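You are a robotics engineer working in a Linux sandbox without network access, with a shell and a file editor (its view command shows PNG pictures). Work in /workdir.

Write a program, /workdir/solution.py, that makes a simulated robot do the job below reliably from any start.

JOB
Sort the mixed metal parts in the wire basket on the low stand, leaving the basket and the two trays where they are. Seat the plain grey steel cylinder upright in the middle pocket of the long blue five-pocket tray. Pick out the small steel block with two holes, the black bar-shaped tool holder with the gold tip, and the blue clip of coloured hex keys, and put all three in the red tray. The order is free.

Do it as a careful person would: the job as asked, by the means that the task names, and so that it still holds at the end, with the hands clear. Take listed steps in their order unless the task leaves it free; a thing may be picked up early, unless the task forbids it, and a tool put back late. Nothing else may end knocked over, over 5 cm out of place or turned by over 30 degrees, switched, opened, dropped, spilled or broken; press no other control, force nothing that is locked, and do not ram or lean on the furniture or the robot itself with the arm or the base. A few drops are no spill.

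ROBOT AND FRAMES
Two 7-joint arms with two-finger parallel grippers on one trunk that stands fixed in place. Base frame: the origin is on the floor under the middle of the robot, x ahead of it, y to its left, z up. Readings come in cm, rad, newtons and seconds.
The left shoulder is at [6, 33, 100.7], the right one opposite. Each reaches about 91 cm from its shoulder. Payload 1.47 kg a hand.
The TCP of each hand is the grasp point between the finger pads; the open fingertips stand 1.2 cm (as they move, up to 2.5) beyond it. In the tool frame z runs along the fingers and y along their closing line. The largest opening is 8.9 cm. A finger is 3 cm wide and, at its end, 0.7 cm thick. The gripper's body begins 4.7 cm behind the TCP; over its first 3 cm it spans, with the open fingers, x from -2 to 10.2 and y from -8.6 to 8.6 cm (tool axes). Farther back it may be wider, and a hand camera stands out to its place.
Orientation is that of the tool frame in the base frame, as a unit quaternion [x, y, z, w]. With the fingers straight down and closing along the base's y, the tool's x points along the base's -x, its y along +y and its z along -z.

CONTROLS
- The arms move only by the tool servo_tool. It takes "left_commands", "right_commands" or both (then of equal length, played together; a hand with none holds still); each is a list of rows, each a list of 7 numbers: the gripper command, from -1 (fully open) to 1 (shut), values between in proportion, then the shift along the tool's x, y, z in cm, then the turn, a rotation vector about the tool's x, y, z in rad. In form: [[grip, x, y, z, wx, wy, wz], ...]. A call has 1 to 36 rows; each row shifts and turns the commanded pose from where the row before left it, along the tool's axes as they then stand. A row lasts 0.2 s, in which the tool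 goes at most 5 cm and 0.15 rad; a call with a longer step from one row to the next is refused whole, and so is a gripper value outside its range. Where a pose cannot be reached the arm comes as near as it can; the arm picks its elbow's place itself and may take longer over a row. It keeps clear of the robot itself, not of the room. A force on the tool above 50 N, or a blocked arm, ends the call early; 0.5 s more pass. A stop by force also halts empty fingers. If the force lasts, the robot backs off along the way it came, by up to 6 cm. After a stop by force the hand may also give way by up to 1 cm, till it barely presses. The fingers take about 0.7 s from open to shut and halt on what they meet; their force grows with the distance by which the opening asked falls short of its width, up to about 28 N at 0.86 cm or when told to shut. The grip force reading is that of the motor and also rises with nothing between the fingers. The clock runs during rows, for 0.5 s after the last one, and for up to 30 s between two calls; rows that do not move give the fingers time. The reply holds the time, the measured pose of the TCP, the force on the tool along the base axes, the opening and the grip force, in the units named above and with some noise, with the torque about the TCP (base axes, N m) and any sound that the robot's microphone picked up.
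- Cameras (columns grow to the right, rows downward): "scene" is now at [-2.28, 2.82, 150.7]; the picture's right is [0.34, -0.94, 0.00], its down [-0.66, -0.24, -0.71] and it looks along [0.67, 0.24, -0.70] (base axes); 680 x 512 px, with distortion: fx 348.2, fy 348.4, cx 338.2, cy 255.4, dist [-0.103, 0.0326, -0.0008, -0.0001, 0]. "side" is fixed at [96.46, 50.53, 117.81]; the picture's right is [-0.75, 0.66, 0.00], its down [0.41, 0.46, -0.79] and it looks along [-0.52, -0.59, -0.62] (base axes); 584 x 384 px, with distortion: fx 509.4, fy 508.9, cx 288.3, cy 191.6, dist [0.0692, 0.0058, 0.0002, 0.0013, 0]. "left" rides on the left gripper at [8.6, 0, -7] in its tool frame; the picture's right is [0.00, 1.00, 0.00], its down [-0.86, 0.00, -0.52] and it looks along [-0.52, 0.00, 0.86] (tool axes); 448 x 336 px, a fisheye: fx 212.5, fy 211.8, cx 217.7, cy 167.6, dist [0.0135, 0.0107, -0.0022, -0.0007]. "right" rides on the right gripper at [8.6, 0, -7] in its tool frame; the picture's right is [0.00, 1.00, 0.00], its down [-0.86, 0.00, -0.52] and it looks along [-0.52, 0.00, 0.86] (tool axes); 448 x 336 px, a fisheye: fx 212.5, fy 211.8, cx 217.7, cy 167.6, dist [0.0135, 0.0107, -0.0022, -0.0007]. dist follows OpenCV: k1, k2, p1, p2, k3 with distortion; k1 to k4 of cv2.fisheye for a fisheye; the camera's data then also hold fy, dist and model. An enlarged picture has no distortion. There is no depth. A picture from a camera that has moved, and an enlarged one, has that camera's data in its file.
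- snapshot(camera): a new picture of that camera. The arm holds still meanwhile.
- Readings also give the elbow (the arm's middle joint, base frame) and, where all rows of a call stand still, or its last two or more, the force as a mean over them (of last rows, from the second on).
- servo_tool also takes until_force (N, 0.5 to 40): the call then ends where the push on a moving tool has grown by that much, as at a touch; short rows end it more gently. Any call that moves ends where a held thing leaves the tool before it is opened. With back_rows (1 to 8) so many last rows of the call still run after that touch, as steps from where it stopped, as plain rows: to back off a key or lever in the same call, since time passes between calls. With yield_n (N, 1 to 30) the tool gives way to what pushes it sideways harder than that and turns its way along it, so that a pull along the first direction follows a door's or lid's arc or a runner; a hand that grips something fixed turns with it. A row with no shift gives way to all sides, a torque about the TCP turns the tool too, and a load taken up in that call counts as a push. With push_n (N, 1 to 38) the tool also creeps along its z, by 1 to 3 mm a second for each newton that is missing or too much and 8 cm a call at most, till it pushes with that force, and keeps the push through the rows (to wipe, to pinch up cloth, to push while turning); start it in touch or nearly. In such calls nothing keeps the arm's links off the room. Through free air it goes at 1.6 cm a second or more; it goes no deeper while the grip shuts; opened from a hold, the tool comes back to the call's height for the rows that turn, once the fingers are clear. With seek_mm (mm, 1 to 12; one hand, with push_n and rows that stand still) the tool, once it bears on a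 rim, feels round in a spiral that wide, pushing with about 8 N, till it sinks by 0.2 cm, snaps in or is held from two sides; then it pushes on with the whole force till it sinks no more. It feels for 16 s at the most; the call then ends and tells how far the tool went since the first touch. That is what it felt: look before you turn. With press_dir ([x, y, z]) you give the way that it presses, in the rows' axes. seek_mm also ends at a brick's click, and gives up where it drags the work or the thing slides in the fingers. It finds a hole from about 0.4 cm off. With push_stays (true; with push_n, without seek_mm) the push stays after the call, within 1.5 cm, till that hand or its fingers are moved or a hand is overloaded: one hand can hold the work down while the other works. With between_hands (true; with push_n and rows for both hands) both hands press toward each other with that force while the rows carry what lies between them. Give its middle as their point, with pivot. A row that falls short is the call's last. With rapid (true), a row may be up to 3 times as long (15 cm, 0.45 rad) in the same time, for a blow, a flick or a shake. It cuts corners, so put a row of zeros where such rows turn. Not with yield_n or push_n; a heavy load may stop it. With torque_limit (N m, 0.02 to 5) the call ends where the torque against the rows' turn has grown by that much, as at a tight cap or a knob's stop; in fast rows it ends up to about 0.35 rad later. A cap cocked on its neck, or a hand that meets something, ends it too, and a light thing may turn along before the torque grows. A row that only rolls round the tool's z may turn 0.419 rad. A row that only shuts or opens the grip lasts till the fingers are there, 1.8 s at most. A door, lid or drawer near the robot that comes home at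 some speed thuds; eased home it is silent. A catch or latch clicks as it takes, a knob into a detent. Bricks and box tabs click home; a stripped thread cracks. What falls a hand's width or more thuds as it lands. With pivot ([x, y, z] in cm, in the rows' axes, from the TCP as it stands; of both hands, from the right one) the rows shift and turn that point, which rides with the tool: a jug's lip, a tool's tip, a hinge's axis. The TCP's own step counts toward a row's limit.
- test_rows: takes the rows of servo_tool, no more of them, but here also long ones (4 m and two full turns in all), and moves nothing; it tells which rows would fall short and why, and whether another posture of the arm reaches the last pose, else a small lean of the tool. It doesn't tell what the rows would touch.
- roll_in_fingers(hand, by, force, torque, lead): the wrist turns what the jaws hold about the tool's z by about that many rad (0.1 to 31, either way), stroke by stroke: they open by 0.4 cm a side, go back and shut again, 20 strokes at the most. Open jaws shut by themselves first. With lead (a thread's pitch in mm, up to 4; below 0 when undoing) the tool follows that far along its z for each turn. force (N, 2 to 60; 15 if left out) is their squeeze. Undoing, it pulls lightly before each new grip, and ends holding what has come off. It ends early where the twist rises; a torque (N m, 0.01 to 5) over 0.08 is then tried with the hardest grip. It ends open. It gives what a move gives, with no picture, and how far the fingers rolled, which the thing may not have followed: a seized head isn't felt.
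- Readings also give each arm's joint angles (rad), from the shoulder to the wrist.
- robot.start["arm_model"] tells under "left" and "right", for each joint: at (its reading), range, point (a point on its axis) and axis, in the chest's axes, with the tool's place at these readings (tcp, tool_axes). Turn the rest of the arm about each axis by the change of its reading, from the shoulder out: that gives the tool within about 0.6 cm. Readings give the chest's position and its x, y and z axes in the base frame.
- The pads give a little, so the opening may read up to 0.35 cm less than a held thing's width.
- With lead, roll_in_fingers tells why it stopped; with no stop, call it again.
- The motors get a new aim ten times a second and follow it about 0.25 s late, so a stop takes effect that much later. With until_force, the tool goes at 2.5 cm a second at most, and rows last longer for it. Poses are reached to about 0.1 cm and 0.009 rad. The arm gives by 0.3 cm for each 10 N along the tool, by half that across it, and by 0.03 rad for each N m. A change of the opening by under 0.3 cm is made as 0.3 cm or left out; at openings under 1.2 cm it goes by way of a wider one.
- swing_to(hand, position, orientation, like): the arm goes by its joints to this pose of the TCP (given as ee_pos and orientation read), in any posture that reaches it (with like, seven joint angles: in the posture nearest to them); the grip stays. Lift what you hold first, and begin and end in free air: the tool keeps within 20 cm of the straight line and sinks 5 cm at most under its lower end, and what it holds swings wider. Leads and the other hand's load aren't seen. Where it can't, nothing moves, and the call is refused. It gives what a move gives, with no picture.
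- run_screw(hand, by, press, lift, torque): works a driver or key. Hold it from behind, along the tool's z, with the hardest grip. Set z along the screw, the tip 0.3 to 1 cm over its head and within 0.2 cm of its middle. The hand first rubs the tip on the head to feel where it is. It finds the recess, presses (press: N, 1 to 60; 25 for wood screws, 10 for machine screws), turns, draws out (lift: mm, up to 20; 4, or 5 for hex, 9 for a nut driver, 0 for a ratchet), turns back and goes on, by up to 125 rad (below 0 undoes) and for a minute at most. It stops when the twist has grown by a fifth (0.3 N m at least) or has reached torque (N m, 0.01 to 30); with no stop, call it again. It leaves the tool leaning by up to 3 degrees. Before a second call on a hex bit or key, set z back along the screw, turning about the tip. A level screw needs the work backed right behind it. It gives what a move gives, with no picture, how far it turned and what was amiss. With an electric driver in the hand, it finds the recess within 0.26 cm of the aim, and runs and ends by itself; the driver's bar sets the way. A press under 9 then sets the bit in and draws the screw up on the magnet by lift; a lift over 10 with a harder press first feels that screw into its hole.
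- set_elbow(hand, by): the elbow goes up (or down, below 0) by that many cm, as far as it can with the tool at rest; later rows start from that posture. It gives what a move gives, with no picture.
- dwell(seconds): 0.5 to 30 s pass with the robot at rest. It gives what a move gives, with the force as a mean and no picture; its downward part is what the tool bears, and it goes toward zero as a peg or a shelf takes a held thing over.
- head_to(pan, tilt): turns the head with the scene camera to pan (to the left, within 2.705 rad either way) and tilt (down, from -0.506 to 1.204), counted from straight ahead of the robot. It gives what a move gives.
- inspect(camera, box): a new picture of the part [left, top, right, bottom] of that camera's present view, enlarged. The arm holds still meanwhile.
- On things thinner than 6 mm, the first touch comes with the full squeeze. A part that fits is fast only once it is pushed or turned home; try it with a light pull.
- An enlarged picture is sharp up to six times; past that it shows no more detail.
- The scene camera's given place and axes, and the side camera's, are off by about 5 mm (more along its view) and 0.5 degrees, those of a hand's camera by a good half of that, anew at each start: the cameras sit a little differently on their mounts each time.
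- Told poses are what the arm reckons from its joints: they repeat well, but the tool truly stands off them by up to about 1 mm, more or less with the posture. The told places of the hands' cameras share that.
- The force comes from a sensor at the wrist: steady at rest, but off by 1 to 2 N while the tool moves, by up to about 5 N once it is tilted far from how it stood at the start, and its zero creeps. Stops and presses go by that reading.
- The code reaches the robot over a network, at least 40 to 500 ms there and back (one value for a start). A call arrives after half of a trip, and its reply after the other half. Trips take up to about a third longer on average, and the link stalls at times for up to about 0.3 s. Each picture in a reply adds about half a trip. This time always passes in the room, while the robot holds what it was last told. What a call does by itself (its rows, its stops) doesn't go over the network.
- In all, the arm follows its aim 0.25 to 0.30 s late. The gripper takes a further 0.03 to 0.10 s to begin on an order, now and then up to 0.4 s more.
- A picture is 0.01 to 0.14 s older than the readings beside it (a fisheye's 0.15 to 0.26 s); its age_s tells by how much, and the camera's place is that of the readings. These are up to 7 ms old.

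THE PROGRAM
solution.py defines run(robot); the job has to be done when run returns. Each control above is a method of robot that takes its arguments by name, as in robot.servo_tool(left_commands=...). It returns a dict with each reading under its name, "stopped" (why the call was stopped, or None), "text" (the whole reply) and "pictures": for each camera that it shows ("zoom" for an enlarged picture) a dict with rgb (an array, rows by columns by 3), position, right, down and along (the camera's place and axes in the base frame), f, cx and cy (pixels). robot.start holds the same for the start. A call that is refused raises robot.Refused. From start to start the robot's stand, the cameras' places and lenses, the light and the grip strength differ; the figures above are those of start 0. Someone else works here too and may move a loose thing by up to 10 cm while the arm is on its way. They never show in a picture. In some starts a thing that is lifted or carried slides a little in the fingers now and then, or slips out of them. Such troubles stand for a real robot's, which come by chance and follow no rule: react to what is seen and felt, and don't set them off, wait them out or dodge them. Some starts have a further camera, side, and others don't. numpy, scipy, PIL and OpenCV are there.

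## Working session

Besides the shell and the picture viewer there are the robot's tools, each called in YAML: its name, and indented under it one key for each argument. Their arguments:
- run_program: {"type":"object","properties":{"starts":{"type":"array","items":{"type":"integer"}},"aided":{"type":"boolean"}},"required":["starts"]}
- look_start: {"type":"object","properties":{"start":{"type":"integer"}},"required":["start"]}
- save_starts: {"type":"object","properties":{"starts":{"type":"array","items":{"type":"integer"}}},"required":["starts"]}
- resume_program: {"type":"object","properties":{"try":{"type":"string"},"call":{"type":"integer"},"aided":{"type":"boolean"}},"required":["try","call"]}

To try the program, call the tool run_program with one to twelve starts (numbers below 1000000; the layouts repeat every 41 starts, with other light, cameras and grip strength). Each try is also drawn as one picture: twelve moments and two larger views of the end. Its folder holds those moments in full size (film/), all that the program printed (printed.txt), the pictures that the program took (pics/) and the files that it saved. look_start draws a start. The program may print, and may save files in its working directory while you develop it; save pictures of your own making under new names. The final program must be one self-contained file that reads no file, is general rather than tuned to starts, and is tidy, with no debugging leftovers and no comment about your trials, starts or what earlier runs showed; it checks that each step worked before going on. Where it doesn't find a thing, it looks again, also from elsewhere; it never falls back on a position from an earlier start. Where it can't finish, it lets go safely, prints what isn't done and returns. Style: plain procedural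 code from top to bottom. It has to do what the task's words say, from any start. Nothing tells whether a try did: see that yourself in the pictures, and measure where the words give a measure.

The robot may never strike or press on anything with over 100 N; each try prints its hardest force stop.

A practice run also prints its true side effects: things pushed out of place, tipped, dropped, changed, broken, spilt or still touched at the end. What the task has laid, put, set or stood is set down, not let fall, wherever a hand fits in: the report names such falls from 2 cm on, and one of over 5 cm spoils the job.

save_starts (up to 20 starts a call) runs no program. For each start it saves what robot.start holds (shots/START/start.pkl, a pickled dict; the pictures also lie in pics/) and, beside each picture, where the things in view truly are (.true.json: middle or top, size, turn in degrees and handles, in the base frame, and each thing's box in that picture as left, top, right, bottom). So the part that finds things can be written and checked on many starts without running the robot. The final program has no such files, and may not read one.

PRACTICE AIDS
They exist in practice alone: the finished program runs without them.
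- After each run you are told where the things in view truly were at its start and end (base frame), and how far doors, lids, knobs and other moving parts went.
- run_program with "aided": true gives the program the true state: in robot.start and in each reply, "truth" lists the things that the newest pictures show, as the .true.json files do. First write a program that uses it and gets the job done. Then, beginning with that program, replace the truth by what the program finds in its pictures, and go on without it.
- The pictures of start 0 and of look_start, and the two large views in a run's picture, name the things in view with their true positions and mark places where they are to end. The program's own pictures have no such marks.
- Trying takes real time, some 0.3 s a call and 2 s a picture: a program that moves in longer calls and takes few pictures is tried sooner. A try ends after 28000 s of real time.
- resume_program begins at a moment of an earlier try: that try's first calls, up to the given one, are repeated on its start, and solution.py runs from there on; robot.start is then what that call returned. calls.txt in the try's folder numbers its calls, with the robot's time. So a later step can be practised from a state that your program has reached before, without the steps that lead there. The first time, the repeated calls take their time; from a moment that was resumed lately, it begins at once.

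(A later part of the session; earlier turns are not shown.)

```bash
cd /workdir && cat src/d_plan.py
```

```text
# ---------------------------------------------------------------- choosing grasps and places


def tightness(spare, enough):
    """A cost that grows from 0 to 1 as the spare room shrinks from enough to nothing."""
    return np.clip(1 - spare / enough, 0, 1) ** 2


def shunning(job, tool):
    """A cost for coming near the poses of the tool at which a step has failed."""
    return sum(weight * np.exp(-np.sum((difference(tool, failed) / [1, 1, 1, 0.15, 0.15, 0.15]) ** 2))
               for failed, weight in job.failures)


def pad_depth(width, tilt):
    """How far the pads' lowest corner is below the TCP."""
    return fingertip(width) * np.cos(tilt) + PAD_HALF * abs(np.sin(tilt))


def hold_cost(name, size, tool):
    """How poorly the pads hold a thing, given the tool's pose in one of the thing's lying frames."""
    across, along = np.meshgrid(np.linspace(-1.45, 1.45, 15), fingertip(size[1]) - np.linspace(0.1, 4.0, 20))
    pad = carried(tool, np.column_stack([across.ravel(), 0 * across.ravel(), along.ravel()]))[:, [0, 2]]
    face, least = size[[0, 2]] / 2, 2.0
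    if name == "cylinder":
        face, least = np.where(face > 2.5, face, 0.3), 1.3
    patch = pad[np.all(np.abs(pad) <= face, axis=1)]
    area = len(patch) * 0.0425
    if area < least:
        return np.inf
    middle = patch.mean(0)
    twist = WEIGHT[name] * abs(middle[0]) / np.linalg.norm(patch - middle, axis=1).mean()
    return np.inf if twist > 18 else twist / 18 + (least / area) ** 2


def holds(name, pose):
    """The ways in which the pads could take a thing in this pose.

    Each has its cost, the tool's pose, the width between the pads, and the thing's pose in the tool's frame.
    """
    found = []
    for frame, size in lying_frames(name, pose):
        if size[1] > 6:
            continue
        standing = size[2] > 5
        offsets = (-1.2, -0.6, 0.0) if name == "cylinder" and standing else np.arange(-size[0] / 2 - 1, 3, 0.4)
        lifts = (2.4, 3.0) if standing else (0.3, 0.8, 1.3, 1.8)
        for tilt, offset, lift in product(TILTS, offsets, lifts):
            local = shift(offset, 0, lift + pad_depth(size[1], tilt) - size[2] / 2) @ lean(tilt)
            cost = hold_cost(name, size, local) + 0.3 * abs(tilt) + AWKWARD * (size[1] > 5)
            if np.isfinite(cost):
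                tool = frame @ local
                found.append(SimpleNamespace(cost=cost, tool=tool, width=size[1], held=np.linalg.inv(tool) @ pose))
    return found


def grasps(job, name, hand):
    """Those holds that this hand reaches and has room for, cheapest first, each with the opening to come with."""
    boxes, options = surroundings(job, without=[name]), holds(name, job.poses[name])
    boxes += [(*box, -0.1) for box in thing_boxes(name, job.poses[name])]
    tools = np.array([option.tool for option in options])
    reach, found = spare_reach(hand, tools), []
    for play, width in product((1.6, 0.7), {option.width for option in options}):
        todo = np.flatnonzero((reach > 0) & [option.width == width for option in options])
        room = np.min([hand_gaps(job, hand, raised(tools[todo], rise), width + spare, boxes)
                       for rise, spare in [(0, 0.3), *product(RISES, [play])]], 0)
        for i, spare in zip(todo[room > 0], room[room > 0]):
            options[i].cost += tightness(reach[i], 1.5) + 0.5 * tightness(spare, 0.3) + 0.5 * (play < 1)
            options[i].cost += shunning(job, tools[i])
            options[i].opening = width + play
            found.append(options[i])
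            reach[i] = -1
    return sorted(found, key=lambda grasp: grasp.cost)


def tray_frame(job):
    """A frame on the red tray's floor, with x along the tray and away from the right shoulder."""
    frame = job.poses["red"] @ shift(z=FLOOR - SIZE["red"][2] / 2)
    if frame[:3, 0] @ (frame[:3, 3] - SHOULDER["right"]) < 0:
        frame = frame @ turn(z=np.pi)
    return frame


def tray_corners(job, name):
    return carried(np.linalg.inv(tray_frame(job)) @ job.poses[name], CORNERS * SIZE[name] / 2)


def tray_width(job, name):
    """The length of that side of a part which lies most nearly across the red tray."""
    return SIZE[name][np.abs(tray_frame(job)[:3, 1] @ job.poses[name][:3, :3]).argmax()]


def wall_gap(job, name):
    """How much room a part in the red tray would free by lying flush against its wall."""
    return SIZE["red"][1] / 2 - WALL - tray_width(job, name) - np.min(TRAY_SIDE[name] * tray_corners(job, name)[:, 1])


def resting_ways(name, pose):
    """Turns of a thing's own frame that lay it lengthwise along x, the same side up as now unless it stands on end."""
    ways = [(np.linalg.inv(frame) @ pose, size) for frame, size in lying_frames(name, pose)]
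    lying = [(way, size) for way, size in ways if size[0] == size.max()]
    return lying or [(turn(y=np.pi / 2) @ way, size[::-1]) for way, size in ways]


def tray_places(job, name):
    """Poses for a part in the red tray, with their costs and the height each is let go above its rest.

    The three parts only just fit side by side: the clip goes forward by one wall, the block back by the
    other, and the holder, nose first, between them. Lower places are always preferred.
    """
    frame, inside = tray_frame(job), SIZE["red"][:2] / 2 - WALL
    others = [(*box, 0.0) for other in job.poses.keys() - {name, *TRAYS} for box in thing_boxes(other, job.poses[other])]
    side = TRAY_SIDE.get(name, 0)
    poses, costs, drops = [], [], []
    for way, size in resting_ways(name, job.poses[name]):
        length, across = inside[0] - size[0] / 2 - 0.4, inside[1] - size[1] / 2 - 1.9
        for pitch, yaw in np.radians(list(product(TRAY_PITCH[name], TRAY_YAW[name]))):
            grid = np.array(list(product(np.linspace(-length, length, 26 if side else 6),
                                         np.linspace(-across, across, 5 if side else 37))))
            low = size[0] / 2 * np.sin(pitch) + size[2] / 2 * np.cos(pitch)
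            turned = turn(z=yaw) @ turn(y=pitch) @ way
            level = np.array([frame @ shift(x, y, low) @ turned for x, y in grid])
            rest, spare = np.full(len(grid), 9.0), np.zeros(len(grid))
            for height in np.arange(4.0, -0.01, -0.2):
                room = thing_gaps(name, raised(level, height), others)
                free = (room > -0.08) & ((rest <= height + 0.21) | (height > 3.99))
                rest[free], spare[free] = height, room[free]
            cost = 3 * rest + 6 * pitch + abs(yaw) - 3 * np.minimum(spare, 0.4)
            if side:
                cost += (2.0 if side > 0 else 0.4) * (length - side * grid[:, 0]) + 0.5 * (across - side * grid[:, 1])
                cost += 8 * max(-side * yaw, 0)
            for drop in (0.0, 0.6, 1.2):
                poses += [raised(pose, height + drop) for pose, height in zip(level[rest < 5], rest[rest < 5])]
                costs += list(cost[rest < 5] + 2 * drop)
                drops += [drop] * np.sum(rest < 5)
    return np.array(poses), np.array(costs), np.array(drops)


def pocket_pose(job):
    """The cylinder's pose when it is seated in the middle pocket."""
    return job.poses["blue"] @ shift(z=FLOOR + (SIZE["cylinder"][2] - SIZE["blue"][2]) / 2)


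def final_places(job, name):
    if name != "cylinder":
        return tray_places(job, name)
    seat = shift(*pocket_pose(job)[:3, 3])
    poses = np.array([seat @ turn(z=z) @ turn(x=x) for z in np.radians(range(0, 360, 5)) for x in (0, np.pi)])
    return poses, np.zeros(len(poses)), np.zeros(len(poses))


def floor_places(job, name):
    """Free places on the basket's floor for a part.

    A cylinder that lies, or another part that stands on end, is tipped so far that it settles the usual way up.
    """
    ways = [way for way, _ in resting_ways(name, job.poses[name])]
    standing = abs(job.poses[name][2, SIZE[name].argmax()]) > 0.7
    if name == "cylinder":
        ways = [turn(), turn(x=np.pi)] if standing else [turn(y=-TIPPING) @ way for way in ways]
    else:
        ways = [turn(y=TIPPING - np.pi / 2) @ way for way in ways] if standing else ways[:1]
    poses = []
    for way, z in product(ways, np.radians(range(0, 360, 30))):
        turned = shift(z=half_height(name, way)) @ turn(z=z) @ way
        poses += [job.basket @ shift(x, y) @ turned for x in np.arange(-22, 23, 1.5) for y in np.arange(-10.5, 11, 1.5)]
    poses = np.array(poses)
    room = thing_gaps(name, poses, surroundings(job, without=[name], room=0.8)[1:])
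    keep = (room > 0) & ~is_over(job, "red", poses)
    away = np.linalg.norm(poses[keep, :2, 3] - job.poses[name][:2, 3], axis=1)
    return poses[keep], 0.03 * away + tightness(room[keep], 1.5), np.zeros(keep.sum())


def swing_between(tools, other):
    """The angle between the fingers' closing lines."""
    return np.arccos(np.clip(tools[..., :3, 1] @ other[:3, 1], -1, 1))


def best_pairs(job, name, hand, options, places, count=1, slack=0.0):
    """The cheapest pairs of a hold and a place at which the hand reaches, fits and can open, with margins less slack."""
    poses, place_costs, drops = places
    if not options or not len(poses):
        return []
    boxes = surroundings(job, without=[name], room=0.1)
    pairs = []
    for g, grasp in enumerate(options):
        tools = poses @ np.linalg.inv(grasp.held)
        reach = spare_reach(hand, tools) + slack
        cost = grasp.cost + place_costs + 0.7 * tightness(reach, 1.0) + 0.1 * swing_between(tools, grasp.tool)
        cost += tightness(-tools[:, 2, 2] - STEEP, np.cos(TILTS[-1]) - STEEP)
        pairs += [np.column_stack([cost, 0 * cost + g, np.arange(len(poses))])[reach > 0]]
    pairs = np.concatenate(pairs)
    pairs = pairs[np.argsort(pairs[:, 0])][:150000]
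    to_tool = np.linalg.inv([option.held for option in options])
    found = []
    for start in range(0, len(pairs), 1500):
        if len(found) >= count and found[count - 1].cost < pairs[start, 0] + 0.2:
            break
        costs, g, p = pairs[start:start + 1500].T
        g, p = g.astype(int), p.astype(int)
        tools, widths = poses[p] @ to_tool[g], np.array([options[k].width for k in g])
        room = np.full(len(g), 9.0)
        for width, rise in product(set(widths), RISES):
            todo = (widths == width) & (room > 0)
            spare = hand_gaps(job, hand, raised(tools[todo], rise), width + RELEASE, boxes) + slack
            room[todo] = np.minimum(room[todo], spare)
        found += [SimpleNamespace(cost=costs[i] + tightness(room[i], 0.3), hand=hand, grasp=options[g[i]],
                                  tool=tools[i], pose=poses[p[i]], drop=drops[p[i]]) for i in np.flatnonzero(room > 0)]
        found.sort(key=lambda pair: pair.cost)
    return found[:count]


def relay_places(job, name, ideal):
    """Places on the basket's floor from which a part can be taken with one of the ideal holds."""
    poses, costs, drops = floor_places(job, name)
    onward = np.full(len(poses), np.inf)
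    boxes = surroundings(job, without=[name])
    for pair in ideal[:3]:
        for flip in (turn(), turn(z=np.pi), turn(x=np.pi), turn(y=np.pi)):
            tools = poses @ flip @ np.linalg.inv(pair.grasp.held)
            reach = spare_reach(pair.hand, tools)
            todo = np.flatnonzero(reach > 0.5)
            room = np.min([hand_gaps(job, pair.hand, raised(tools[todo], rise), pair.grasp.width + 2.6, boxes)
                           for rise in (0.6, HOVER)], 0)
            cost = pair.cost - ideal[0].cost + tightness(reach[todo], 2.5) + tightness(room, 0.8)
            cost += np.maximum(swing_between(tools[todo], pair.tool) - 0.7, 0)
            onward[todo] = np.minimum(onward[todo], np.where(room > 0, cost, np.inf))
    keep = np.isfinite(onward)
    return poses[keep], (costs + onward)[keep], drops[keep]


def plan_part(job, name, tolerance):
    """The next move for a part, if any: to its final place, or to a stop from which that can be done much better."""
    def cheapest(options, places, count=1):
        pairs = [pair for hand in SHOULDER for pair in best_pairs(job, name, hand, options[hand], places, count)]
        return sorted(pairs, key=lambda pair: pair.cost)

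    options = {hand: grasps(job, name, hand) for hand in SHOULDER}
    places = final_places(job, name)
    direct = cheapest(options, places)
    ideal = cheapest(dict.fromkeys(SHOULDER, holds(name, job.poses[name])), places, 10)
    if direct:
        # A wide turn on the way lets the elbow drift, so it is better made at a stop.
        cost = direct[0].cost + max(swing_between(direct[0].tool, direct[0].grasp.tool) - 0.7, 0)
        if not ideal or cost < ideal[0].cost + tolerance:
            return direct[0], None
    stops = relay_places(job, name, ideal) if ideal else floor_places(job, name)
    relay = cheapest({hand: options[hand][:150] for hand in SHOULDER}, stops)
    if relay:
        return relay[0], stops
    return direct[0] if direct else None, None


def plan_drag(job, name):
    """How to draw a part along the floor into the open, with the shut fingers pressed on its top; None if that is no use."""
    pose, boxes = job.poses[name], surroundings(job, without=[name])
    if pose[2, 3] - half_height(name, pose) > job.basket[2, 3] + 0.3:
        return None
    frame, size = lying_frames(name, pose)[0]
    top, walls = carried(frame, size * UP / 2), [(*box, 0.0) for box in basket_boxes(job.basket)]
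    hands = np.array([turn(z=z) @ lean(tilt) @ shift(np.sign(tilt) * PAD_HALF, 0, -fingertip(0))
                      for z, tilt in product(np.radians(range(0, 360, 15)), TILTS)])
    found = []
    for angle, length in product(np.radians(range(0, 360, 15)), (3.0, 5.0, 8.0)):
        way = np.array([np.cos(angle), np.sin(angle), 0.0])
        path = np.array([shift(*(gone * way)) for gone in np.arange(length + 1)])
        room = thing_gaps(name, path @ pose, boxes[1:])
        crowding = tightness(room, 3.0) + tightness(thing_gaps(name, path @ pose, walls), 12.0)
        if room[1:].min() < min(room[0], 0) or crowding[-1] > crowding[0] - 0.1:
            continue
        starts = shift(*(top - way * size[:2].min() / 4)) @ hands
        ends = path[-1] @ starts
        for hand in SHOULDER:
            reach = np.minimum(spare_reach(hand, starts), spare_reach(hand, ends))
            spare = np.min([hand_gaps(job, hand, tools, 0.0, boxes) for tools in (starts, raised(starts, HOVER), ends)], 0)
            costs = 2 * crowding[-1] + 0.05 * length + np.abs(hands[:, 2, 0]) + tightness(reach, 2.0) + tightness(spare, 1.0)
            found += [SimpleNamespace(cost=costs[i], hand=hand, start=starts[i], step=path[-1])
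                      for i in np.flatnonzero((reach > 0) & (spare > 0))]
    return min(found, key=lambda plan: plan.cost + shunning(job, plan.start), default=None)


def plan_slide(job, name):
    """How to slide a part that lies in the red tray over to its wall, to make room for the next one.

    The hand either closes on wall and part together, one finger outside, or pushes with shut fingers.
    """
    side, frame = TRAY_SIDE[name], tray_frame(job)
    corners, width = tray_corners(job, name), tray_width(job, name)
    outside, far = SIZE["red"][1] / 2, (side * corners[:, 1]).min()
    span = outside - far + 0.8
    squeeze = (outside + 0.4 - span / 2, span), (outside - (width + WALL) / 2, width + WALL)
    push = (far - FINGER - 0.4, 0.0), (outside - WALL - width - FINGER + 0.4, 0.0)
    boxes, beside = surroundings(job, room=0.1), surroundings(job, without=["red", name], room=0.1)
    best = None
    for hand, way, tilt, x, lift in product(SHOULDER, (squeeze, push), TILTS, np.arange(-7, 7, 0.2), (0.3, 0.8, 1.3)):
        (first, wide), (last, narrow) = way
        tip = x + fingertip(narrow) * np.sin(tilt) + PAD_HALF * np.cos(tilt) * np.array([-1, 1])
        overlap = min(tip[1], corners[:, 0].max()) - max(tip[0], corners[:, 0].min())
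        cost = 0.15 * abs(tip.mean() - corners[:, 0].mean()) + 0.3 * abs(tilt) + lift - 0.5 * overlap + (way is push)
        if wide > FULL_OPENING or overlap < 1 or lift + 0.8 + 0.6 * (way is push) > corners[:, 2].max():
            continue
        start, end = (frame @ shift(x, side * y, lift + pad_depth(narrow, tilt)) @ lean(tilt) for y in (first, last))
        reach = spare_reach(hand, [start, end]).min()
        if reach > 0 and (not best or cost < best.cost):
            room = min(hand_gaps(job, hand, [raised(start, rise) for rise in RISES], wide, boxes).min(),
                       hand_gaps(job, hand, [raised(end, rise) for rise in RISES], min(narrow + 0.8, wide), beside).min())
            cost += tightness(reach, 0.5) + tightness(room, 0.3)
            if room > 0 and (not best or cost < best.cost):
                best = SimpleNamespace(cost=cost, hand=hand, start=start, end=end, wide=wide, narrow=narrow)
    return best
```

```bash
cd /workdir && cat src/e_move.py src/f_look.py
```

```text
# ---------------------------------------------------------------- moving


def tool_pose(reading, hand):
    pose = shift(*reading[hand + "_ee_pos"])
    pose[:3, :3] = Rotation.from_quat(reading[hand + "_orientation"]).as_matrix()
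    return pose


def grip_command(opening):
    return float(np.clip(1 - 2 * opening / FULL_OPENING, -1, 1))


def set_opening(job, hand, opening):
    """Open or close the fingers, and tell how far apart they are then."""
    job.opening[hand] = opening
    job.now = job.robot.servo_tool(**{hand + "_commands": [[grip_command(opening)] + [0.0] * 6] * 3})
    return job.now[hand + "_width"]


def move(job, hand, way, guard=None, step=3.0, opening=None):
    """Go straight through the poses of the way, and tell whether the last one was reached.

    With a guard, the hand stops where it meets that force. With an opening, the fingers go there meanwhile.
    """
    poses = [job.tool[hand]]
    for goal in way:
        poses += between(poses[-1], goal, step, 0.12)
    openings = np.linspace(job.opening[hand], job.opening[hand] if opening is None else opening, len(poses))
    job.opening[hand] = openings[-1]
    rows = []
    for before, after, width in zip(poses, poses[1:] + poses[-1:], [*openings[1:], openings[-1]]):
        rows.append([grip_command(width), *map(float, difference(np.eye(4), np.linalg.inv(before) @ after))])
    for first in range(0, len(rows), 36):
        job.now = job.robot.servo_tool(**{hand + "_commands": rows[first:first + 36]},
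                                       **({"until_force": guard} if guard else {}))
        if job.now["stopped"]:
            break
    job.tool[hand] = tool_pose(job.now, hand)
    if job.load and job.load.hand == hand:
        job.poses[job.load.name] = job.tool[hand] @ job.load.held
        if abs(job.now[hand + "_width"] - job.load.width) > 0.5:
            raise Slip(f"the {WORDS[job.load.name]} has slipped from the fingers")
    error = difference(job.tool[hand], way[-1])
    return not job.now["stopped"] and np.linalg.norm(error[:3]) < 1.0 and np.linalg.norm(error[3:]) < 0.05


def route(job, hand, goal):
    """The lowest way up, across and down that the arm reaches and that keeps hand and load clear."""
    start, load = job.tool[hand], job.load if job.load and job.load.hand == hand else None
    width, joints = load.width if load else job.opening[hand], np.array(job.now[hand + "_joint angles"])

    def clear(poses, room, sag):
        boxes = surroundings(job, without=[load.name] if load else [], room=room)
        spare = min(spare_reach(hand, poses).min() + 0.2, hand_gaps(job, hand, poses, width, boxes).min() + 0.1)
        return spare > 0 and (not load or thing_gaps(load.name, raised(poses, -sag) @ load.held, boxes).min() > 0)

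    for lift, inward, about in product(np.arange(0, 20), (0, 4, 8), (0, np.pi)):
        level = max(start[2, 3], goal[2, 3]) + lift
        first, last = raised(start, level - start[2, 3]), raised(goal, level - goal[2, 3])
        middle = nudged(first, difference(first, last) / 2)
        middle = nudged(middle, np.r_[inward * unit(SHOULDER[hand] - middle[:3, 3]) * [1, 1, 0], 0, 0, about])
        across = [first] + between(first, middle, 1.5, 0.1) + between(middle, last, 1.5, 0.1)
        upright = [raised(end, rise) for end in (start, goal) for rise in np.arange(HOVER, level - end[2, 3], 1.5)]
        way = [first, middle, last, goal]
        if clear(np.array(across), 0.9, SAG) and clear(np.array(upright + [first]), 0.0, 0.0):
            if arm_room(job, hand, joints, [start] + way) > min(0.0, arm_room(job, hand, joints, [start] * 2) - 0.1):
                return way
    raise Trouble(f"the {hand} hand finds no free way")


def travel(job, hand, goal):
    """Go to a pose by a free route, feeling the way wherever the hand is down among the things."""
    way = route(job, hand, goal)
    low = job.basket[2, 3] + 12
    if way[0][2, 3] < low:
        legs = [(way[:1], None), (way[1:], BUMP)]
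    elif goal[2, 3] < low:
        legs = [(way[:3] + [raised(goal, low - goal[2, 3])], None), ([goal], BUMP)]
    else:
        legs = [(way, None)]
    for leg, guard in legs:
        if not move(job, hand, leg, guard):
            raise Trouble(f"the {hand} hand was stopped on its way")


def swing(job, hand, tool, like):
    job.now = job.robot.swing_to(hand=hand, position=tool[:3, 3].tolist(), like=list(map(float, like)),
                                 orientation=Rotation.from_matrix(tool[:3, :3]).as_quat().tolist())
    job.tool[hand] = tool_pose(job.now, hand)


def approach(job, hand, work, opening):
    """Go to the first of the poses of some work; high above it, set the elbow so that the wrist stays clear in all."""
    gate = raised(work[0], job.basket[2, 3] + GATE_HEIGHT - work[0][2, 3])
    travel(job, hand, gate)
    set_opening(job, hand, opening)
    joints = np.array(job.now[hand + "_joint angles"])
    options = [joints] + postures(job, hand, joints)
    rooms = np.array([arm_room(job, hand, option, [gate] + work) for option in options])
    best = np.argmax(np.minimum(rooms, 2.0) - [0.6 * abs(option[2]) + 0.3 * (option is not joints) for option in options])
    if rooms[best] < 0:
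        raise Trouble(f"the {hand} wrist would come too near the basket")
    if best:
        swing(job, hand, gate, options[best])
    travel(job, hand, work[0])


def rise(job, hand, height=HOVER):
    if not move(job, hand, [raised(job.tool[hand], height)], step=1.0):
        raise Trouble(f"the {hand} hand was stopped on its way up")


def lower(job, hand, tool, beyond, way=()):
    """Go down a way to a pose, and up to so far beyond, until something is felt; tell how high above it that is."""
    if move(job, hand, [*way, raised(tool, 0.6)], TOUCH, step=0.4):
        move(job, hand, [raised(tool, -beyond)], TOUCH, step=0.12)
    return job.tool[hand][2, 3] - tool[2, 3]


def parked(hand):
    return shift(42, SHOULDER[hand][1], PARK_HEIGHT) @ lean(0)


def lift_out(job, hand):
    move(job, hand, [raised(job.tool[hand], max(PARK_HEIGHT - job.tool[hand][2, 3], 0))])
    if job.tool[hand][2, 3] < PARK_HEIGHT - 3:
        raise Trouble(f"the {hand} hand does not get up high enough")


def park(job, hand):
    """Lift a hand straight up, and swing it aside into the arm's usual posture."""
    lift_out(job, hand)
    swing(job, hand, parked(hand), ELBOW_UP)


def ready_arms(job):
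    """Lift both hands, draw them back out of the head's view, and turn their cameras ahead."""
    for hand in SHOULDER:
        lift_out(job, hand)
    for hand in SHOULDER:
        move(job, hand, [shift(*(parked(hand) - job.tool[hand])[:3, 3]) @ job.tool[hand]])
        swing(job, hand, parked(hand), ELBOW_UP)


def use_hand(job, hand):
    """Only one hand is over the basket at a time."""
    if job.hand != hand:
        park(job, job.hand)
        job.hand = hand

# ---------------------------------------------------------------- looking


def camera_mount(job, hand):
    """The told pose of a hand's camera in the tool's frame."""
    return np.linalg.inv(tool_pose(job.robot.start, hand)) @ camera_pose(job.robot.start["pictures"][hand])


def zoom(job, hand, points):
    """An enlarged view, by a hand's camera, of the part of its picture that holds these points."""
    lens = job.robot.start["pictures"][hand]
    pixels, frame = project(lens, job.tool[hand] @ camera_mount(job, hand), points), np.array(lens["rgb"].shape[1::-1])
    low, high = np.maximum(pixels.min(0), 0), np.minimum(pixels.max(0), frame)
    side = int(np.clip((high - low).max(), 100, frame.min()))
    corner = np.clip((low + high - side) / 2, 0, frame - side).astype(int)
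    picture = job.robot.inspect(camera=hand, box=[*corner.tolist(), *(corner + side).tolist()])["pictures"]["zoom"]
    return view_of(job, hand, picture, picture["position"][2] - job.basket[2, 3])


def around(job, name, margin):
    """The corners of a thing and its surroundings; of the long tray only its three middle pockets."""
    return carried(job.poses[name], CORNERS * (np.minimum(SIZE[name] / 2, 8.5) + [margin, margin, 0]))


def find_basket(job):
    """Turn the head till it sees a basket's rim with both trays inside."""
    for pan, tilt in HEAD_TURNS:
        job.now = job.robot.head_to(pan=pan, tilt=tilt)
        rows, columns = job.robot.start["pictures"]["scene"]["rgb"].shape[:2]
        box = [columns // 6, rows // 6, columns * 5 // 6, rows * 5 // 6]
        views = [view_of(job, "scene", job.robot.inspect(camera="scene", box=box)["pictures"]["zoom"], 115)]
        rims = [search(job, views, "basket", shift(65, 0, height), (60, 75), 2 * RIM) for height in range(45, 90, 3)]
        poses = [fit(job, views, "basket", raised(rim, -RIM[2]), LEVEL, WIDE)
                 for _, rim in sorted(rims, key=lambda found: -found[0])[:4]]
        basket = max(poses, key=lambda pose: match(job, views, "basket", pose))
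        if all(search(job, views, tray, raised(basket, SIZE[tray][2]), RIM[:2], SIZE[tray])[0] > 0.1 for tray in TRAYS):
            job.basket = basket if basket[:3, 1] @ (basket[:3, 3] - SHOULDER["right"]) > 0 else basket @ turn(z=np.pi)
            return
    raise Trouble("the basket with the two trays is not to be seen")


def calibrate(job, hand):
    """Find where a hand's camera really sits, from how it sees the open fingers against several backgrounds."""
    mount, views = camera_mount(job, hand), []
    for tilt in (0.8, 0.6, 0.4):
        move(job, hand, [parked(hand) @ turn(y=tilt)], opening=FULL_OPENING)
        views.append(zoom(job, hand, carried(job.tool[hand], CORNERS * [2, 6, 2])))
        views[-1].pose, views[-1].hand = mount, []
    move(job, hand, [parked(hand)])
    fingers = fit(job, views, "fingers", np.eye(4), FREE[:3], (*COARSE, 0.5, 0.5, 0.25))
    if np.linalg.norm(fingers[:3, 3]) < 1.2:
        job.mounts[hand] = np.linalg.inv(fingers @ mount) @ mount


def viewpoint(job, x, y, height=26.0):
    """A pose from which the right hand's camera looks down into the basket, drawn in to where the arm reaches."""
    tool = job.basket @ shift(x, y, height) @ turn(z=np.pi / 2) @ lean(0.44)
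    inward = unit((SHOULDER["right"] - tool[:3, 3]) * [1, 1, 0])
    poses = np.array([shift(*(inward * way)) @ tool for way in range(30)])
    return poses[np.argmax(spare_reach("right", poses) >= 2)]


def measure_basket(job):
    """The head tells the basket's place only roughly; measure its rim with the right hand's camera."""
    views = []
    for x in (-8, 4):
        travel(job, "right", viewpoint(job, x, -10, 32))
        picture = job.robot.snapshot(camera="right")["pictures"]["right"]
        views.append(view_of(job, "right", picture, picture["position"][2] - job.basket[2, 3] - RIM[2]))
    poses = [fit(job, views, "basket", raised(job.basket, change), LEVEL, WIDE + COARSE + FINE) for change in (0, -2, 2)]
    job.basket = max(poses, key=lambda pose: match(job, views, "basket", pose))


def survey(job):
    """Find everything in the basket anew; while something does not show clearly, look from more places."""
    use_hand(job, "right")
    views = []
    for pair in VIEWPOINTS:
        for x, y in pair:
            travel(job, "right", viewpoint(job, x, y))
            set_opening(job, "right", FULL_OPENING)
            views += [zoom(job, "right", carried(job.basket, CORNERS * [14, 15, 0] + [half, 0, 2])) for half in (11, -11)]
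        before, job.poses, least = job.poses, {}, 1.0
        for name in (*TRAYS, "cylinder", "keys", "holder", "block"):
            pose, score = locate(job, views, name, before.get(name))
            least = min(least, score)
            if score > FAINT:
                job.poses[name] = pose
        if least > CLEAR:
            break
    if not all(tray in job.poses for tray in TRAYS):
        raise Trouble("the two trays are not to be seen")
    return views


def measure_floor(job, views):
    """Set the height of the basket's floor by the trays that stand on it."""
    change = np.mean([(fit(job, views, tray, job.poses[tray], LEVEL, FINE * 2) - job.poses[tray])[2, 3] for tray in TRAYS])
    job.basket = raised(job.basket, change)


def remeasure(job, view, name):
    """Take a thing's pose from a close view, and tell whether it is still about where it was."""
    before = job.poses[name]
    pose, score = refit(job, [view], name, [before], FLAT)
    _, rival = refit(job, [view], name, [shift(*(way * before[:3, 0])) @ before for way in (2, -2, 4, -4)], FLAT)
    still = score > max(FAINT, 0.88 * rival) and farthest_move(name, before, pose) < 0.9
    if still:
        job.poses[name] = pose
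    return still


def confirm(job, view, name):
    """Make sure of a thing's pose before acting on it; with the red tray, of the parts in it too."""
    if not remeasure(job, view, name):
        raise Trouble(f"the {WORDS[name]} is not where it was")
    for part in PARTS:
        if name == "red" and part in job.poses and is_placed(job, part) and is_over(job, "red", job.poses[part]):
            remeasure(job, view, part)


def look_at_load(job, *trays):
    """Measure how the load sits in the fingers, and from the same spot the tray below; tell how far the load shifted."""
    load, tool = job.load, job.tool[job.load.hand]
    expected = tool @ load.held
    pose = locate_held(job, zoom(job, load.hand, around(job, load.name, 1.2)), load.name, tool, expected)
    # The pads keep the load in their middle, so what it seems to be off sideways is the camera's error.
    centring = shift(*(tool[:3, 1] * (tool[:3, 1] @ (expected - pose)[:3, 3])))
    job.poses[load.name] = centring @ pose
    load.held = np.linalg.inv(tool) @ job.poses[load.name]
    for tray in trays:
        view = zoom(job, load.hand, around(job, tray, 2.0))
        view.pose = centring @ view.pose
        confirm(job, view, tray)
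    return farthest_move(load.name, expected, job.poses[load.name])
```

```bash
cd /workdir && cat src/g_task.py; cat dev/build.sh dev/hooks.py dev/t_loc.py dev/vis.py
```

```text
# ---------------------------------------------------------------- the steps of the job


def take(job, name, plan):
    """Look once more from above the part, go down, shut the fingers on it, lift it and see that it came along."""
    hand, grasp = plan.hand, plan.grasp
    use_hand(job, hand)
    on_part = np.linalg.inv(job.poses[name]) @ grasp.tool
    above = raised(grasp.tool, HOVER)
    approach(job, hand, [above, grasp.tool, above, raised(plan.tool, HOVER), plan.tool], grasp.opening)
    confirm(job, zoom(job, hand, around(job, name, 2.5)), name)
    tool = job.poses[name] @ on_part
    if not move(job, hand, [raised(tool, HOVER), tool], TOUCH, step=0.5):
        if np.linalg.norm((job.tool[hand] - tool)[:3, 3]) > 0.4:
            raise Trouble(f"the hand met something on its way down to the {WORDS[name]}")
        rise(job, hand, 0.2)
    held = shift(*(np.linalg.inv(job.tool[hand]) @ tool)[:3, 3] * [1, 0, 1]) @ grasp.held
    tool = job.tool[hand]
    if abs(set_opening(job, hand, 0.0) - grasp.width) > 0.35:
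        set_opening(job, hand, grasp.opening)
        raise Trouble(f"the fingers did not close on the {WORDS[name]} as they should")
    job.load = SimpleNamespace(name=name, hand=hand, held=held, taken=held, width=grasp.width)
    rise(job, hand, 3.0)
    if look_at_load(job) > 1.0:
        if grasp.cost < AWKWARD:
            lower(job, hand, tool, 0.0)
            release(job, RELEASE)
        raise Slip(f"the {WORDS[name]} has slid in the fingers")


def release(job, play):
    hand, width = job.load.hand, job.load.width
    job.load = None
    set_opening(job, hand, width + play)
    rise(job, hand)


def aim_at(job, places, limit):
    """The best of the places for the load as it now sits in the fingers; a slight swing need not be made good."""
    load, way = job.load, difference(job.load.taken, job.load.held)
    options = [SimpleNamespace(held=held, cost=cost, width=load.width, tool=job.tool[load.hand]) for held, cost in
               ((load.held, 0.0), (shift(*way[:3]) @ load.taken, 12 * np.linalg.norm(way[3:])))]
    pairs = best_pairs(job, load.name, load.hand, options, places, slack=0.15)
    if not pairs or pairs[0].cost > limit:
        raise Slip(f"the {WORDS[load.name]} has shifted too far in the fingers")
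    return pairs[0]


def put_in_tray(job, plan):
    """Line the part up with the tray and lower it; if it lands on something, try a little aside."""
    name, hand, limit = job.load.name, job.load.hand, plan.cost - plan.grasp.cost + 2.5
    travel(job, hand, raised(plan.tool, HOVER + 0.4))
    for aside, allowed in ((0.0, 0.6), (0.2, 0.6), (-0.2, 0.6), (0.0, 1.5)):
        look_at_load(job, "red")
        plan = aim_at(job, tray_places(job, name), limit)
        across = tray_frame(job)[:3, 1] * TRAY_SIDE["keys"]
        tool = shift(*(aside * across)) @ plan.tool
        way = [raised(tool, HOVER + 0.4)]
        if name == "holder":
            # The gap is narrow: come down clear of the clip, then lean on the clip's side to miss the block.
            wide, tool = shift(*(-0.35 * across)) @ tool, shift(*(0.1 * across)) @ tool
            way = [raised(wide, HOVER + 0.4), raised(wide, 1.15), raised(tool, 1.05)]
        height = lower(job, hand, tool, 0.0 if plan.drop else 0.5, way)
        if height < allowed and height + plan.drop < 1.8:
            release(job, RELEASE)
            return
        rise(job, hand, HOVER + 0.4 - height)
    raise Trouble(f"the {WORDS[name]} met something on its way into the tray")


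def put_in_pocket(job, plan):
    """Line the cylinder up with the pocket and lower it; if it lands on a wall, try a little aside."""
    hand = job.load.hand
    travel(job, hand, raised(plan.tool, 2.4))
    for aside in [(0, 0), (0, 0), (0.18, 0), (-0.18, 0), (0, 0.18), (0, -0.18)]:
        look_at_load(job, "blue")
        tool = shift(*(job.poses["blue"][:3, :2] @ aside)) @ aim_at(job, final_places(job, "cylinder"), 3.0).tool
        if lower(job, hand, tool, 0.8, [raised(tool, 1.9)]) < 0.6:
            release(job, 1.6)
            return
        rise(job, hand, 0.8)
    raise Trouble("the cylinder does not go into the pocket")


def put_on_floor(job, plan, places):
    hand = job.load.hand
    travel(job, hand, raised(plan.tool, 2.6))
    look_at_load(job)
    tool = aim_at(job, places, np.inf).tool
    travel(job, hand, raised(tool, 2.4))
    lower(job, hand, tool, 1.0)
    release(job, RELEASE)


def drag_part(job, name, plan):
    """Press the shut fingers on a part and draw it along the floor."""
    hand, before = plan.hand, job.poses[name]
    job.failures.append((plan.start, 0.5))
    use_hand(job, hand)
    approach(job, hand, [raised(plan.start, HOVER), plan.start, plan.step @ plan.start], 0.0)
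    confirm(job, zoom(job, hand, around(job, name, 2.5)), name)
    if abs(lower(job, hand, shift(*(job.poses[name] - before)[:3, 3]) @ plan.start, 0.9)) > 0.8:
        raise Trouble(f"the fingers did not find the top of the {WORDS[name]}")
    pressed = raised(job.tool[hand], -PRESS)
    move(job, hand, [pressed, plan.step @ pressed], SHOVE, step=0.5)
    rise(job, hand)


def move_part(job, name):
    """Take a part one move nearer to where it belongs. A grasp that came to nothing is shunned afterwards."""
    job.tries[name] += 1
    plan, stops = plan_part(job, name, 0.7 * (job.stops[name] + 1) ** 2)
    drag = plan_drag(job, name) if not plan or (stops and plan.grasp.cost > AWKWARD) else None
    if drag:
        job.stops[name] = 0
        return drag_part(job, name, drag)
    if not plan:
        raise Trouble(f"there is no way to move the {WORDS[name]}")
    try:
        take(job, name, plan)
        if stops:
            put_on_floor(job, plan, stops)
            job.stops[name] += 1
        elif name == "cylinder":
            put_in_pocket(job, plan)
        else:
            put_in_tray(job, plan)
    except Slip:
        job.failures.append((plan.grasp.tool, 0.2))
        raise
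    except Trouble:
        job.failures.append((plan.grasp.tool, 1.0))
        job.stops[name] = 0
        raise


def slide_part(job, name):
    job.slides[name] += 1
    plan = plan_slide(job, name)
    if not plan:
        return
    hand = plan.hand
    use_hand(job, hand)
    on_tray = np.linalg.inv(job.poses["red"]) @ [plan.start, plan.end]
    approach(job, hand, [raised(plan.start, HOVER + 0.4), plan.start, plan.end], plan.wide)
    confirm(job, zoom(job, hand, around(job, "red", 2.5)), "red")
    start, end = job.poses["red"] @ on_tray
    if not move(job, hand, [raised(start, HOVER + 0.4), start], TOUCH, step=0.4):
        if np.linalg.norm((job.tool[hand] - start)[:3, 3]) > 0.4:
            raise Trouble(f"the hand met something beside the {WORDS[name]}")
        rise(job, hand, 0.3)
    end = raised(end, (job.tool[hand] - start)[2, 3])
    move(job, hand, [end], SHOVE, step=0.1, opening=max(plan.narrow - 0.3, 0))
    if plan.narrow:
        set_opening(job, hand, job.now[hand + "_width"] + 0.8)
    else:
        move(job, hand, [nudged(job.tool[hand], 0.2 * difference(end, start))])
    rise(job, hand)


def recover(job):
    """After a trouble: set down whatever is still held, on a free place or else right below, and take the hand away."""
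    hand = job.hand
    job.now = job.robot.dwell(seconds=1.0)
    job.tool[hand] = tool_pose(job.now, hand)
    if job.load and abs(job.now[hand + "_width"] - job.load.width) < 0.5:
        try:
            places = floor_places(job, job.load.name)
            put_on_floor(job, aim_at(job, places, np.inf), places)
        except (Trouble, job.robot.Refused) as trouble:
            print("Trouble:", trouble)
            job.now = job.robot.dwell(seconds=1.0)
    held, job.load = job.load, None
    if held and job.now[hand + "_width"] > 0.8:
        move(job, hand, [raised(job.tool[hand], job.basket[2, 3] + 2.5 - job.tool[hand][2, 3])], TOUCH, step=0.3)
        set_opening(job, hand, job.now[hand + "_width"] + RELEASE)
    move(job, hand, [raised(job.tool[hand], HOVER)], step=1.0)
    park(job, hand)


def is_placed(job, name):
    if not job.poses.keys() >= {name, *TRAYS} or (job.load and job.load.name == name):
        return False
    if name == "cylinder":
        off = job.poses[name][:3, 3] - pocket_pose(job)[:3, 3]
        return np.hypot(off[0], off[1]) < 0.5 and abs(off[2]) < 0.6 and abs(job.poses[name][2, 2]) > 0.99
    corners = tray_corners(job, name)
    return np.all(np.abs(corners[:, :2]) < SIZE["red"][:2] / 2 + 0.5) and corners[:, 2].mean() < SIZE["red"][2]


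def next_step(job):
    """The step to do next and the part that it is for, or None when nothing more can be done."""
    waiting = [name for name in PARTS if not is_placed(job, name)]
    for name in TRAY_SIDE:
        if name not in waiting and "holder" in waiting and job.slides[name] < 3 and wall_gap(job, name) > 0.25:
            return slide_part, name
    waiting = [name for name in waiting if name in job.poses and job.tries[name] < 12]
    return (move_part, min(waiting, key=lambda name: job.tries[name] // 6)) if waiting else None


def sort_parts(job):
    """Look, do one step, and look again, till everything is in its place; then take the hand away."""
    troubled = False
    for _ in range(45):
        try:
            if troubled:
                recover(job)
            troubled = False
            survey(job)
            step = next_step(job)
            if not step:
                break
            step[0](job, step[1])
        except (Trouble, job.robot.Refused) as trouble:
            print("Trouble:", trouble)
            troubled = True
    if troubled:
        recover(job)
    park(job, job.hand)


def run(robot):
    job = SimpleNamespace(robot=robot, now=robot.start, hand="right", load=None, basket=None, poses={}, mounts={},
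                          tool={hand: tool_pose(robot.start, hand) for hand in SHOULDER},
                          opening=dict.fromkeys(SHOULDER, FULL_OPENING), edges=edge_models(),
                          tries=Counter(), stops=Counter(), slides=Counter(), failures=[])
    try:
        ready_arms(job)
        find_basket(job)
        for hand in SHOULDER:
            calibrate(job, hand)
        measure_basket(job)
        measure_floor(job, survey(job))
        sort_parts(job)
    except (Trouble, robot.Refused) as trouble:
        print("Trouble:", trouble)
    missing = [WORDS[name] for name in PARTS if not is_placed(job, name)]
    print("Not in place: " + ", ".join(missing) if missing else "All four parts are in their places.")
# sh dev/build.sh [dev [extra hooks file]]
cd /workdir; cat src/a_head.py src/b_geom.py src/c_vision.py src/d_plan.py src/e_move.py src/f_look.py src/g_task.py > solution.py
if [ "$1" = dev ]; then cat dev/hooks.py $2 >> solution.py; fi
python3 -m py_compile solution.py; rm -rf __pycache__

# ---------------------------------------------------------------- DEV: notes and logs
import pickle, time, traceback
LOG=[]; NOTES=open('notes.txt','w'); STATE=SimpleNamespace(job=None,reply=None,tag='',truth={})
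np.set_printoptions(precision=2,suppress=True,linewidth=250)
TRUE={"hex key set":("keys",0),"spare chuck jaw":("block",-90),"turning tool holder":("holder",-90),"steel blank":("cylinder",0),"reject tray":("red",0),"pocket tray":("blue",0)}
def say(*a):
    NOTES.write(f"{STATE.job.now['time'] if STATE.job else 0:6.1f} "+' '.join(map(str,a))+'\n'); NOTES.flush()
_print=print
def print(*a): say('PRINT',*a,'|',(STATE.job.now.get('stopped') or '')[:90]); _print(*a)
def true_poses(r):
    T=r.get('truth') or []; T=T['things'] if isinstance(T,dict) else T; out={}
    for t in T:
        if t['name'] in TRUE:
            n,a=TRUE[t['name']]; P=shift(*t['centre'])@turn(z=np.radians(t['yaw']+a))
            out[n]=(P@shift(-.1,0,-.15) if n=='holder' else P,t['tilt'])
    return out
def uvz(job,P):
    L=np.linalg.inv(job.basket)@P; return f'(u{-L[0,3]:.1f} v{L[1,3]:.1f} z{L[2,3]:.1f} az{np.degrees(heading(P)):.0f} t{np.degrees(np.arcsin(np.clip(P[2,0],-1,1))):.0f})'
def off(n,P):
    if n not in STATE.truth: return ''
    T,tl=STATE.truth[n]; d=P[:3,3]-T[:3,3]; a=0 if n=='cylinder' else (np.degrees(heading(P)-heading(T))+90)%180-90
    t=np.degrees(np.arccos(min(np.abs(P[2,:3]).max(),1)))
    return f'**{d} a{a:.0f} t{t:.0f}/{tl}' if np.linalg.norm(d)>.35 or abs(a)>2.5 or abs(t-tl)>5 else f'e{np.hypot(d[0],d[1]):.2f}'
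class Watch:
    def __init__(s,robot): s.robot=robot
    def __getattr__(s,k):
        f=getattr(s.robot,k)
        if k in('start','Refused'): return f
        def g(**kw):
            r=f(**kw); STATE.reply=r
            if k in('inspect','snapshot'): STATE.truth.update(true_poses(r))
            extra=[a for a in r if 'leant' in a or 'sound' in a or 'heard' in a or 'short' in a]
            if extra: say('   !!',[(a,r[a]) for a in extra])
            if r.get('stopped') and 'as much as was asked' not in r['stopped']: say('   STOP',r['stopped'][:120])
            return r
        return g
def hook(name,before=None,after=None):
    f=globals()[name]
    def g(*a,**k):
        if before: before(*a,**k)
        r=f(*a,**k)
        if after: after(r,*a,**k)
        return r
    globals()[name]=g
def begin(job): STATE.job=job
def tag(t): return lambda job,*a: setattr(STATE,'tag',t(job,*a) if callable(t) else t)
def keep(v,job,camera,picture,distance):
    p=dict(picture); p['rgb']=cv2.imencode('.png',p['rgb'])[1]
    LOG.append(dict(tag=STATE.tag,hand=camera,pic=p,truth=STATE.reply.get('truth'),now={k:v for k,v in job.now.items() if k not in('pictures','truth','arm_model','text')},
        load=job.load and dict(vars(job.load)),poses=dict(job.poses),aim=dict(job.tool),basket=job.basket,mounts=dict(job.mounts)))
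SC={}
hook('ready_arms',begin); hook('view_of',None,keep)
hook('find_basket',tag('head'),lambda r,job: say('head basket',job.basket[:3,3],'%.1f'%np.degrees(heading(job.basket))))
hook('calibrate',tag('fingers'),lambda r,job,hand: say('mount',hand,job.mounts.get(hand,np.eye(4))[:3,3]))
hook('measure_basket',tag('wide'),lambda r,job: say('wide basket',job.basket[:3,3],'%.1f'%np.degrees(heading(job.basket))))
hook('measure_floor',None,lambda r,job,v: say('floor %.2f'%job.basket[2,3]))
hook('locate',None,lambda r,job,v,n,e: SC.update({n:r}))
def surveyed(r,job):
    say(f'survey #{len(LOG)-1} views {len(r)}',' '.join(f'| {n[:3]} {s:.2f} {off(n,P)}' for n,(P,s) in SC.items()))
    F=np.linalg.inv(tray_frame(job))
    say('    ',' '.join(n[:3]+(str((F@P)[:3,3].round(1))+'%.0f'%np.degrees(np.arcsin(P[2,0])) if n in PARTS[:3] and is_placed(job,n) else uvz(job,P)) for n,P in job.poses.items()))
hook('survey',tag('survey'),surveyed)
hook('plan_part',lambda *a: setattr(STATE,'t0',time.process_time()),lambda r,job,name,tol: say('PLAN',name,None) if not r[0] else say(f"PLAN {name} {r[0].hand} {'final' if r[1] is None else 'relay'} cost {r[0].cost:.2f} pick",uvz(job,r[0].grasp.tool),'place',uvz(job,r[0].tool),'drop',r[0].drop,'%.0fs'%(time.process_time()-STATE.t0)))
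hook('plan_slide',None,lambda r,job,name: say('SLIDE',name,r and (r.hand,uvz(job,r.start),'%.1f>%.1f'%(r.wide,r.narrow))))
hook('drag_part',lambda job,name,plan: (say('DRAG',name,plan.hand,uvz(job,plan.start),(job.basket[:3,:3].T@plan.step[:3,3])*[-1,1,1]),setattr(STATE,'tag','confirm '+name)))
hook('take',tag(lambda job,name,plan:'confirm '+name)); hook('slide_part',tag('confirm red'))
hook('refit',None,lambda r,job,v,n,g,f: SC.update({n:r}))
hook('remeasure',None,lambda r,job,v,n: say(f'    remeasure #{len(LOG)-1}',n,r,'%.2f'%SC[n][1],off(n,SC[n][0])))
hook('look_at_load',tag(lambda job,*a:'load '+job.load.name),lambda r,job,*a: say(f'    load #{len(LOG)-1}',job.load.name,'shift %.2f'%r,'swing %.0f'%np.degrees(np.linalg.norm(difference(job.load.taken,job.load.held)[3:])),off(job.load.name,job.poses[job.load.name])))
hook('aim_at',None,lambda r,job,p,l: say('    aim cost %.2f of %.2f'%(r.cost,l),uvz(job,r.tool),'drop',r.drop))
hook('lower',None,lambda r,*a: say('    lower %.2f'%r))
_run=run
def run(robot):
    try: _run(Watch(robot))
    except Exception: say(traceback.format_exc()); raise
    finally:
        pickle.dump(dict(log=LOG,start={k:v for k,v in robot.start.items() if k!='pictures'},lens={k:{a:b for a,b in v.items() if a!='rgb'} for k,v in robot.start['pictures'].items()}),open('log.pkl','wb'))
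"""re-run logged surveys: python dev/t_loc.py RUN[:idx,idx] ..."""
exec(open('/workdir/dev/vis.py').read())
def err(n,P,T):
    d=P[:3,3]-T[:3,3]; a=0 if n=='cylinder' else (np.degrees(heading(P)-heading(T))+90)%180-90
    return d,a,np.degrees(np.arccos(min(np.abs(P[2,:3]).max(),1)))
def surveys(D):
    L=D['log']; i=0
    while i<len(L):
        if L[i]['tag']=='survey':
            yield i+3
            i+=4
            while i<len(L) and L[i]['tag']=='survey' and abs(L[i]['now']['time']-L[i-1]['now']['time'])<0: i+=4
        else: i+=1
def redo(D,k):
    job=job_at(D,k); E=D['log'][k-3:k+1]; V=[view(job,e) for e in E]; T={};tl={}
    for e in E: a,b=truth(e); T.update(a); tl.update(b)
    before,job.poses=job.poses,{}; line=''
    for n in (*TRAYS,"cylinder","keys","holder","block"):
        P,sc=locate(job,V,n,before.get(n))
        if sc>FAINT: job.poses[n]=P
        if n not in T: line+=f' | {n[:3]} {sc:.2f} ?'; continue
        d,a,t=err(n,P,T[n]); bad=np.hypot(*d[:2])>.5 or abs(d[2])>.25 or abs(a)>3 or (abs(t-tl[n])>4 and abs(tl[n]-90)>4)
        line+=f' | {n[:3]} {sc:.2f}'+(f' **{d} a{a:.0f} t{t:.0f}/{tl[n]}' if bad else '')
    return job,V,T,line
if __name__=='__main__':
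    for a in sys.argv[1:]:
        run,_,idx=a.partition(':'); D=load(run)
        for k in (map(int,idx.split(',')) if idx else surveys(D)):
            t0=time.time(); job,V,T,line=redo(D,k); print(run,k,line,'%.0fs'%(time.time()-t0),flush=True)
"""offline harness"""
import sys,time; sys.path.insert(0,'/workdir/dev')
from logs import *
for f in ('a_head','b_geom','c_vision','d_plan','e_move','f_look','g_task'): exec(compile(open(f'/workdir/src/{f}.py').read(),f'/workdir/src/{f}.py','exec'))
np.set_printoptions(precision=2,suppress=True,linewidth=200)
TRUE={"hex key set":("keys",0),"spare chuck jaw":("block",-90),"turning tool holder":("holder",-90),"steel blank":("cylinder",0),"reject tray":("red",0),"pocket tray":("blue",0)}
def truth(e):
    out={}; tilt={}
    T=e['truth'] or []; T=T['things'] if isinstance(T,dict) else T
    for t in T:
        if t['name'] in TRUE:
            n,a=TRUE[t['name']]; P=shift(*t['centre'])@turn(z=np.radians(t['yaw']+a))
            if n=='holder': P=P@shift(-.1,0,-.15)
            out[n]=P; tilt[n]=t['tilt']
    return out,tilt
EDGES=edge_models()
STANDS=((66.96,3.07),(74.03,-4.0),(74.03,3.07),(70.495,-0.465))
def true_basket(D):
    e=[e for e in D['log'] if e['tag']=='survey'][0]; k=truth(e)[0]['blue'][:2,3]
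    c=min(STANDS,key=lambda c:np.hypot(*(k-c))); return shift(*c,53.8)@turn(z=-np.pi/4)
def new_job(D):
    return SimpleNamespace(edges=EDGES,poses={},mounts={},tool={},now=None,basket=true_basket(D),load=None)
def job_at(D,i):
    e=D['log'][i]; st=dict(D['start'],pictures=D['lens'])
    return SimpleNamespace(edges=EDGES,poses=dict(e['poses']),mounts=e['mounts'],tool=e['aim'],now=e['now'],basket=e['basket'],load=e['load'] and SimpleNamespace(**e['load']),
        robot=SimpleNamespace(start=st),failures=[],tries=Counter(),stops=Counter(),slides=Counter())
def view(job,e):
    job.now=e['now']; job.tool=e.get('aim') or {h:tool_pose(e['now'],h) for h in SHOULDER}
    p=pic(e); return view_of(job,e['hand'],p,p['position'][2]-53.8 if e['hand']!='scene' else 115)
def uvz(job,P):
    L=np.linalg.inv(job.basket)@P; return f'(u{-L[0,3]:.1f} v{L[1,3]:.1f} z{L[2,3]:.1f} az{np.degrees(heading(P)):.0f} t{np.degrees(np.arcsin(np.clip(P[2,0],-1,1))):.0f})'
def draw(job,v,poses,zoom=2,crop=None):
    im=cv2.resize(np.clip(v.rgb*255,0,255).astype(np.uint8),None,fx=zoom,fy=zoom,interpolation=cv2.INTER_CUBIC); allp=[]
    for n,P in poses.items():
        pts,nor,_,_=job.edges[n.rstrip('_')]; pts,nor=carried(P,pts),nor@P[:3,:3].T
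        fr=np.sum(nor[:,:2]*unit(pts-v.pose[:3,3])[:,None],-1)<0; b=np.sum(nor[:,0]*nor[:,1],-1)
        seen=(fr[:,0]!=fr[:,1])|(fr.all(1)&((b<.5)|(b>.999)))
        px=(project(v.picture,v.pose,pts[seen])+.5)*zoom-.5; allp.append(px)
        for x,y in px:
            if abs(x)<9999 and abs(y)<9999: cv2.circle(im,(int(round(x)),int(round(y))),0 if zoom<4 else 1,(255,0,255) if n[-1]=='_' else (0,255,0),-1)
    if crop:
        px=np.concatenate(allp); a=np.maximum(px.min(0)-crop*zoom,0).astype(int); b=(px.max(0)+crop*zoom).astype(int); im=im[a[1]:b[1],a[0]:b[0]]
    return im
```

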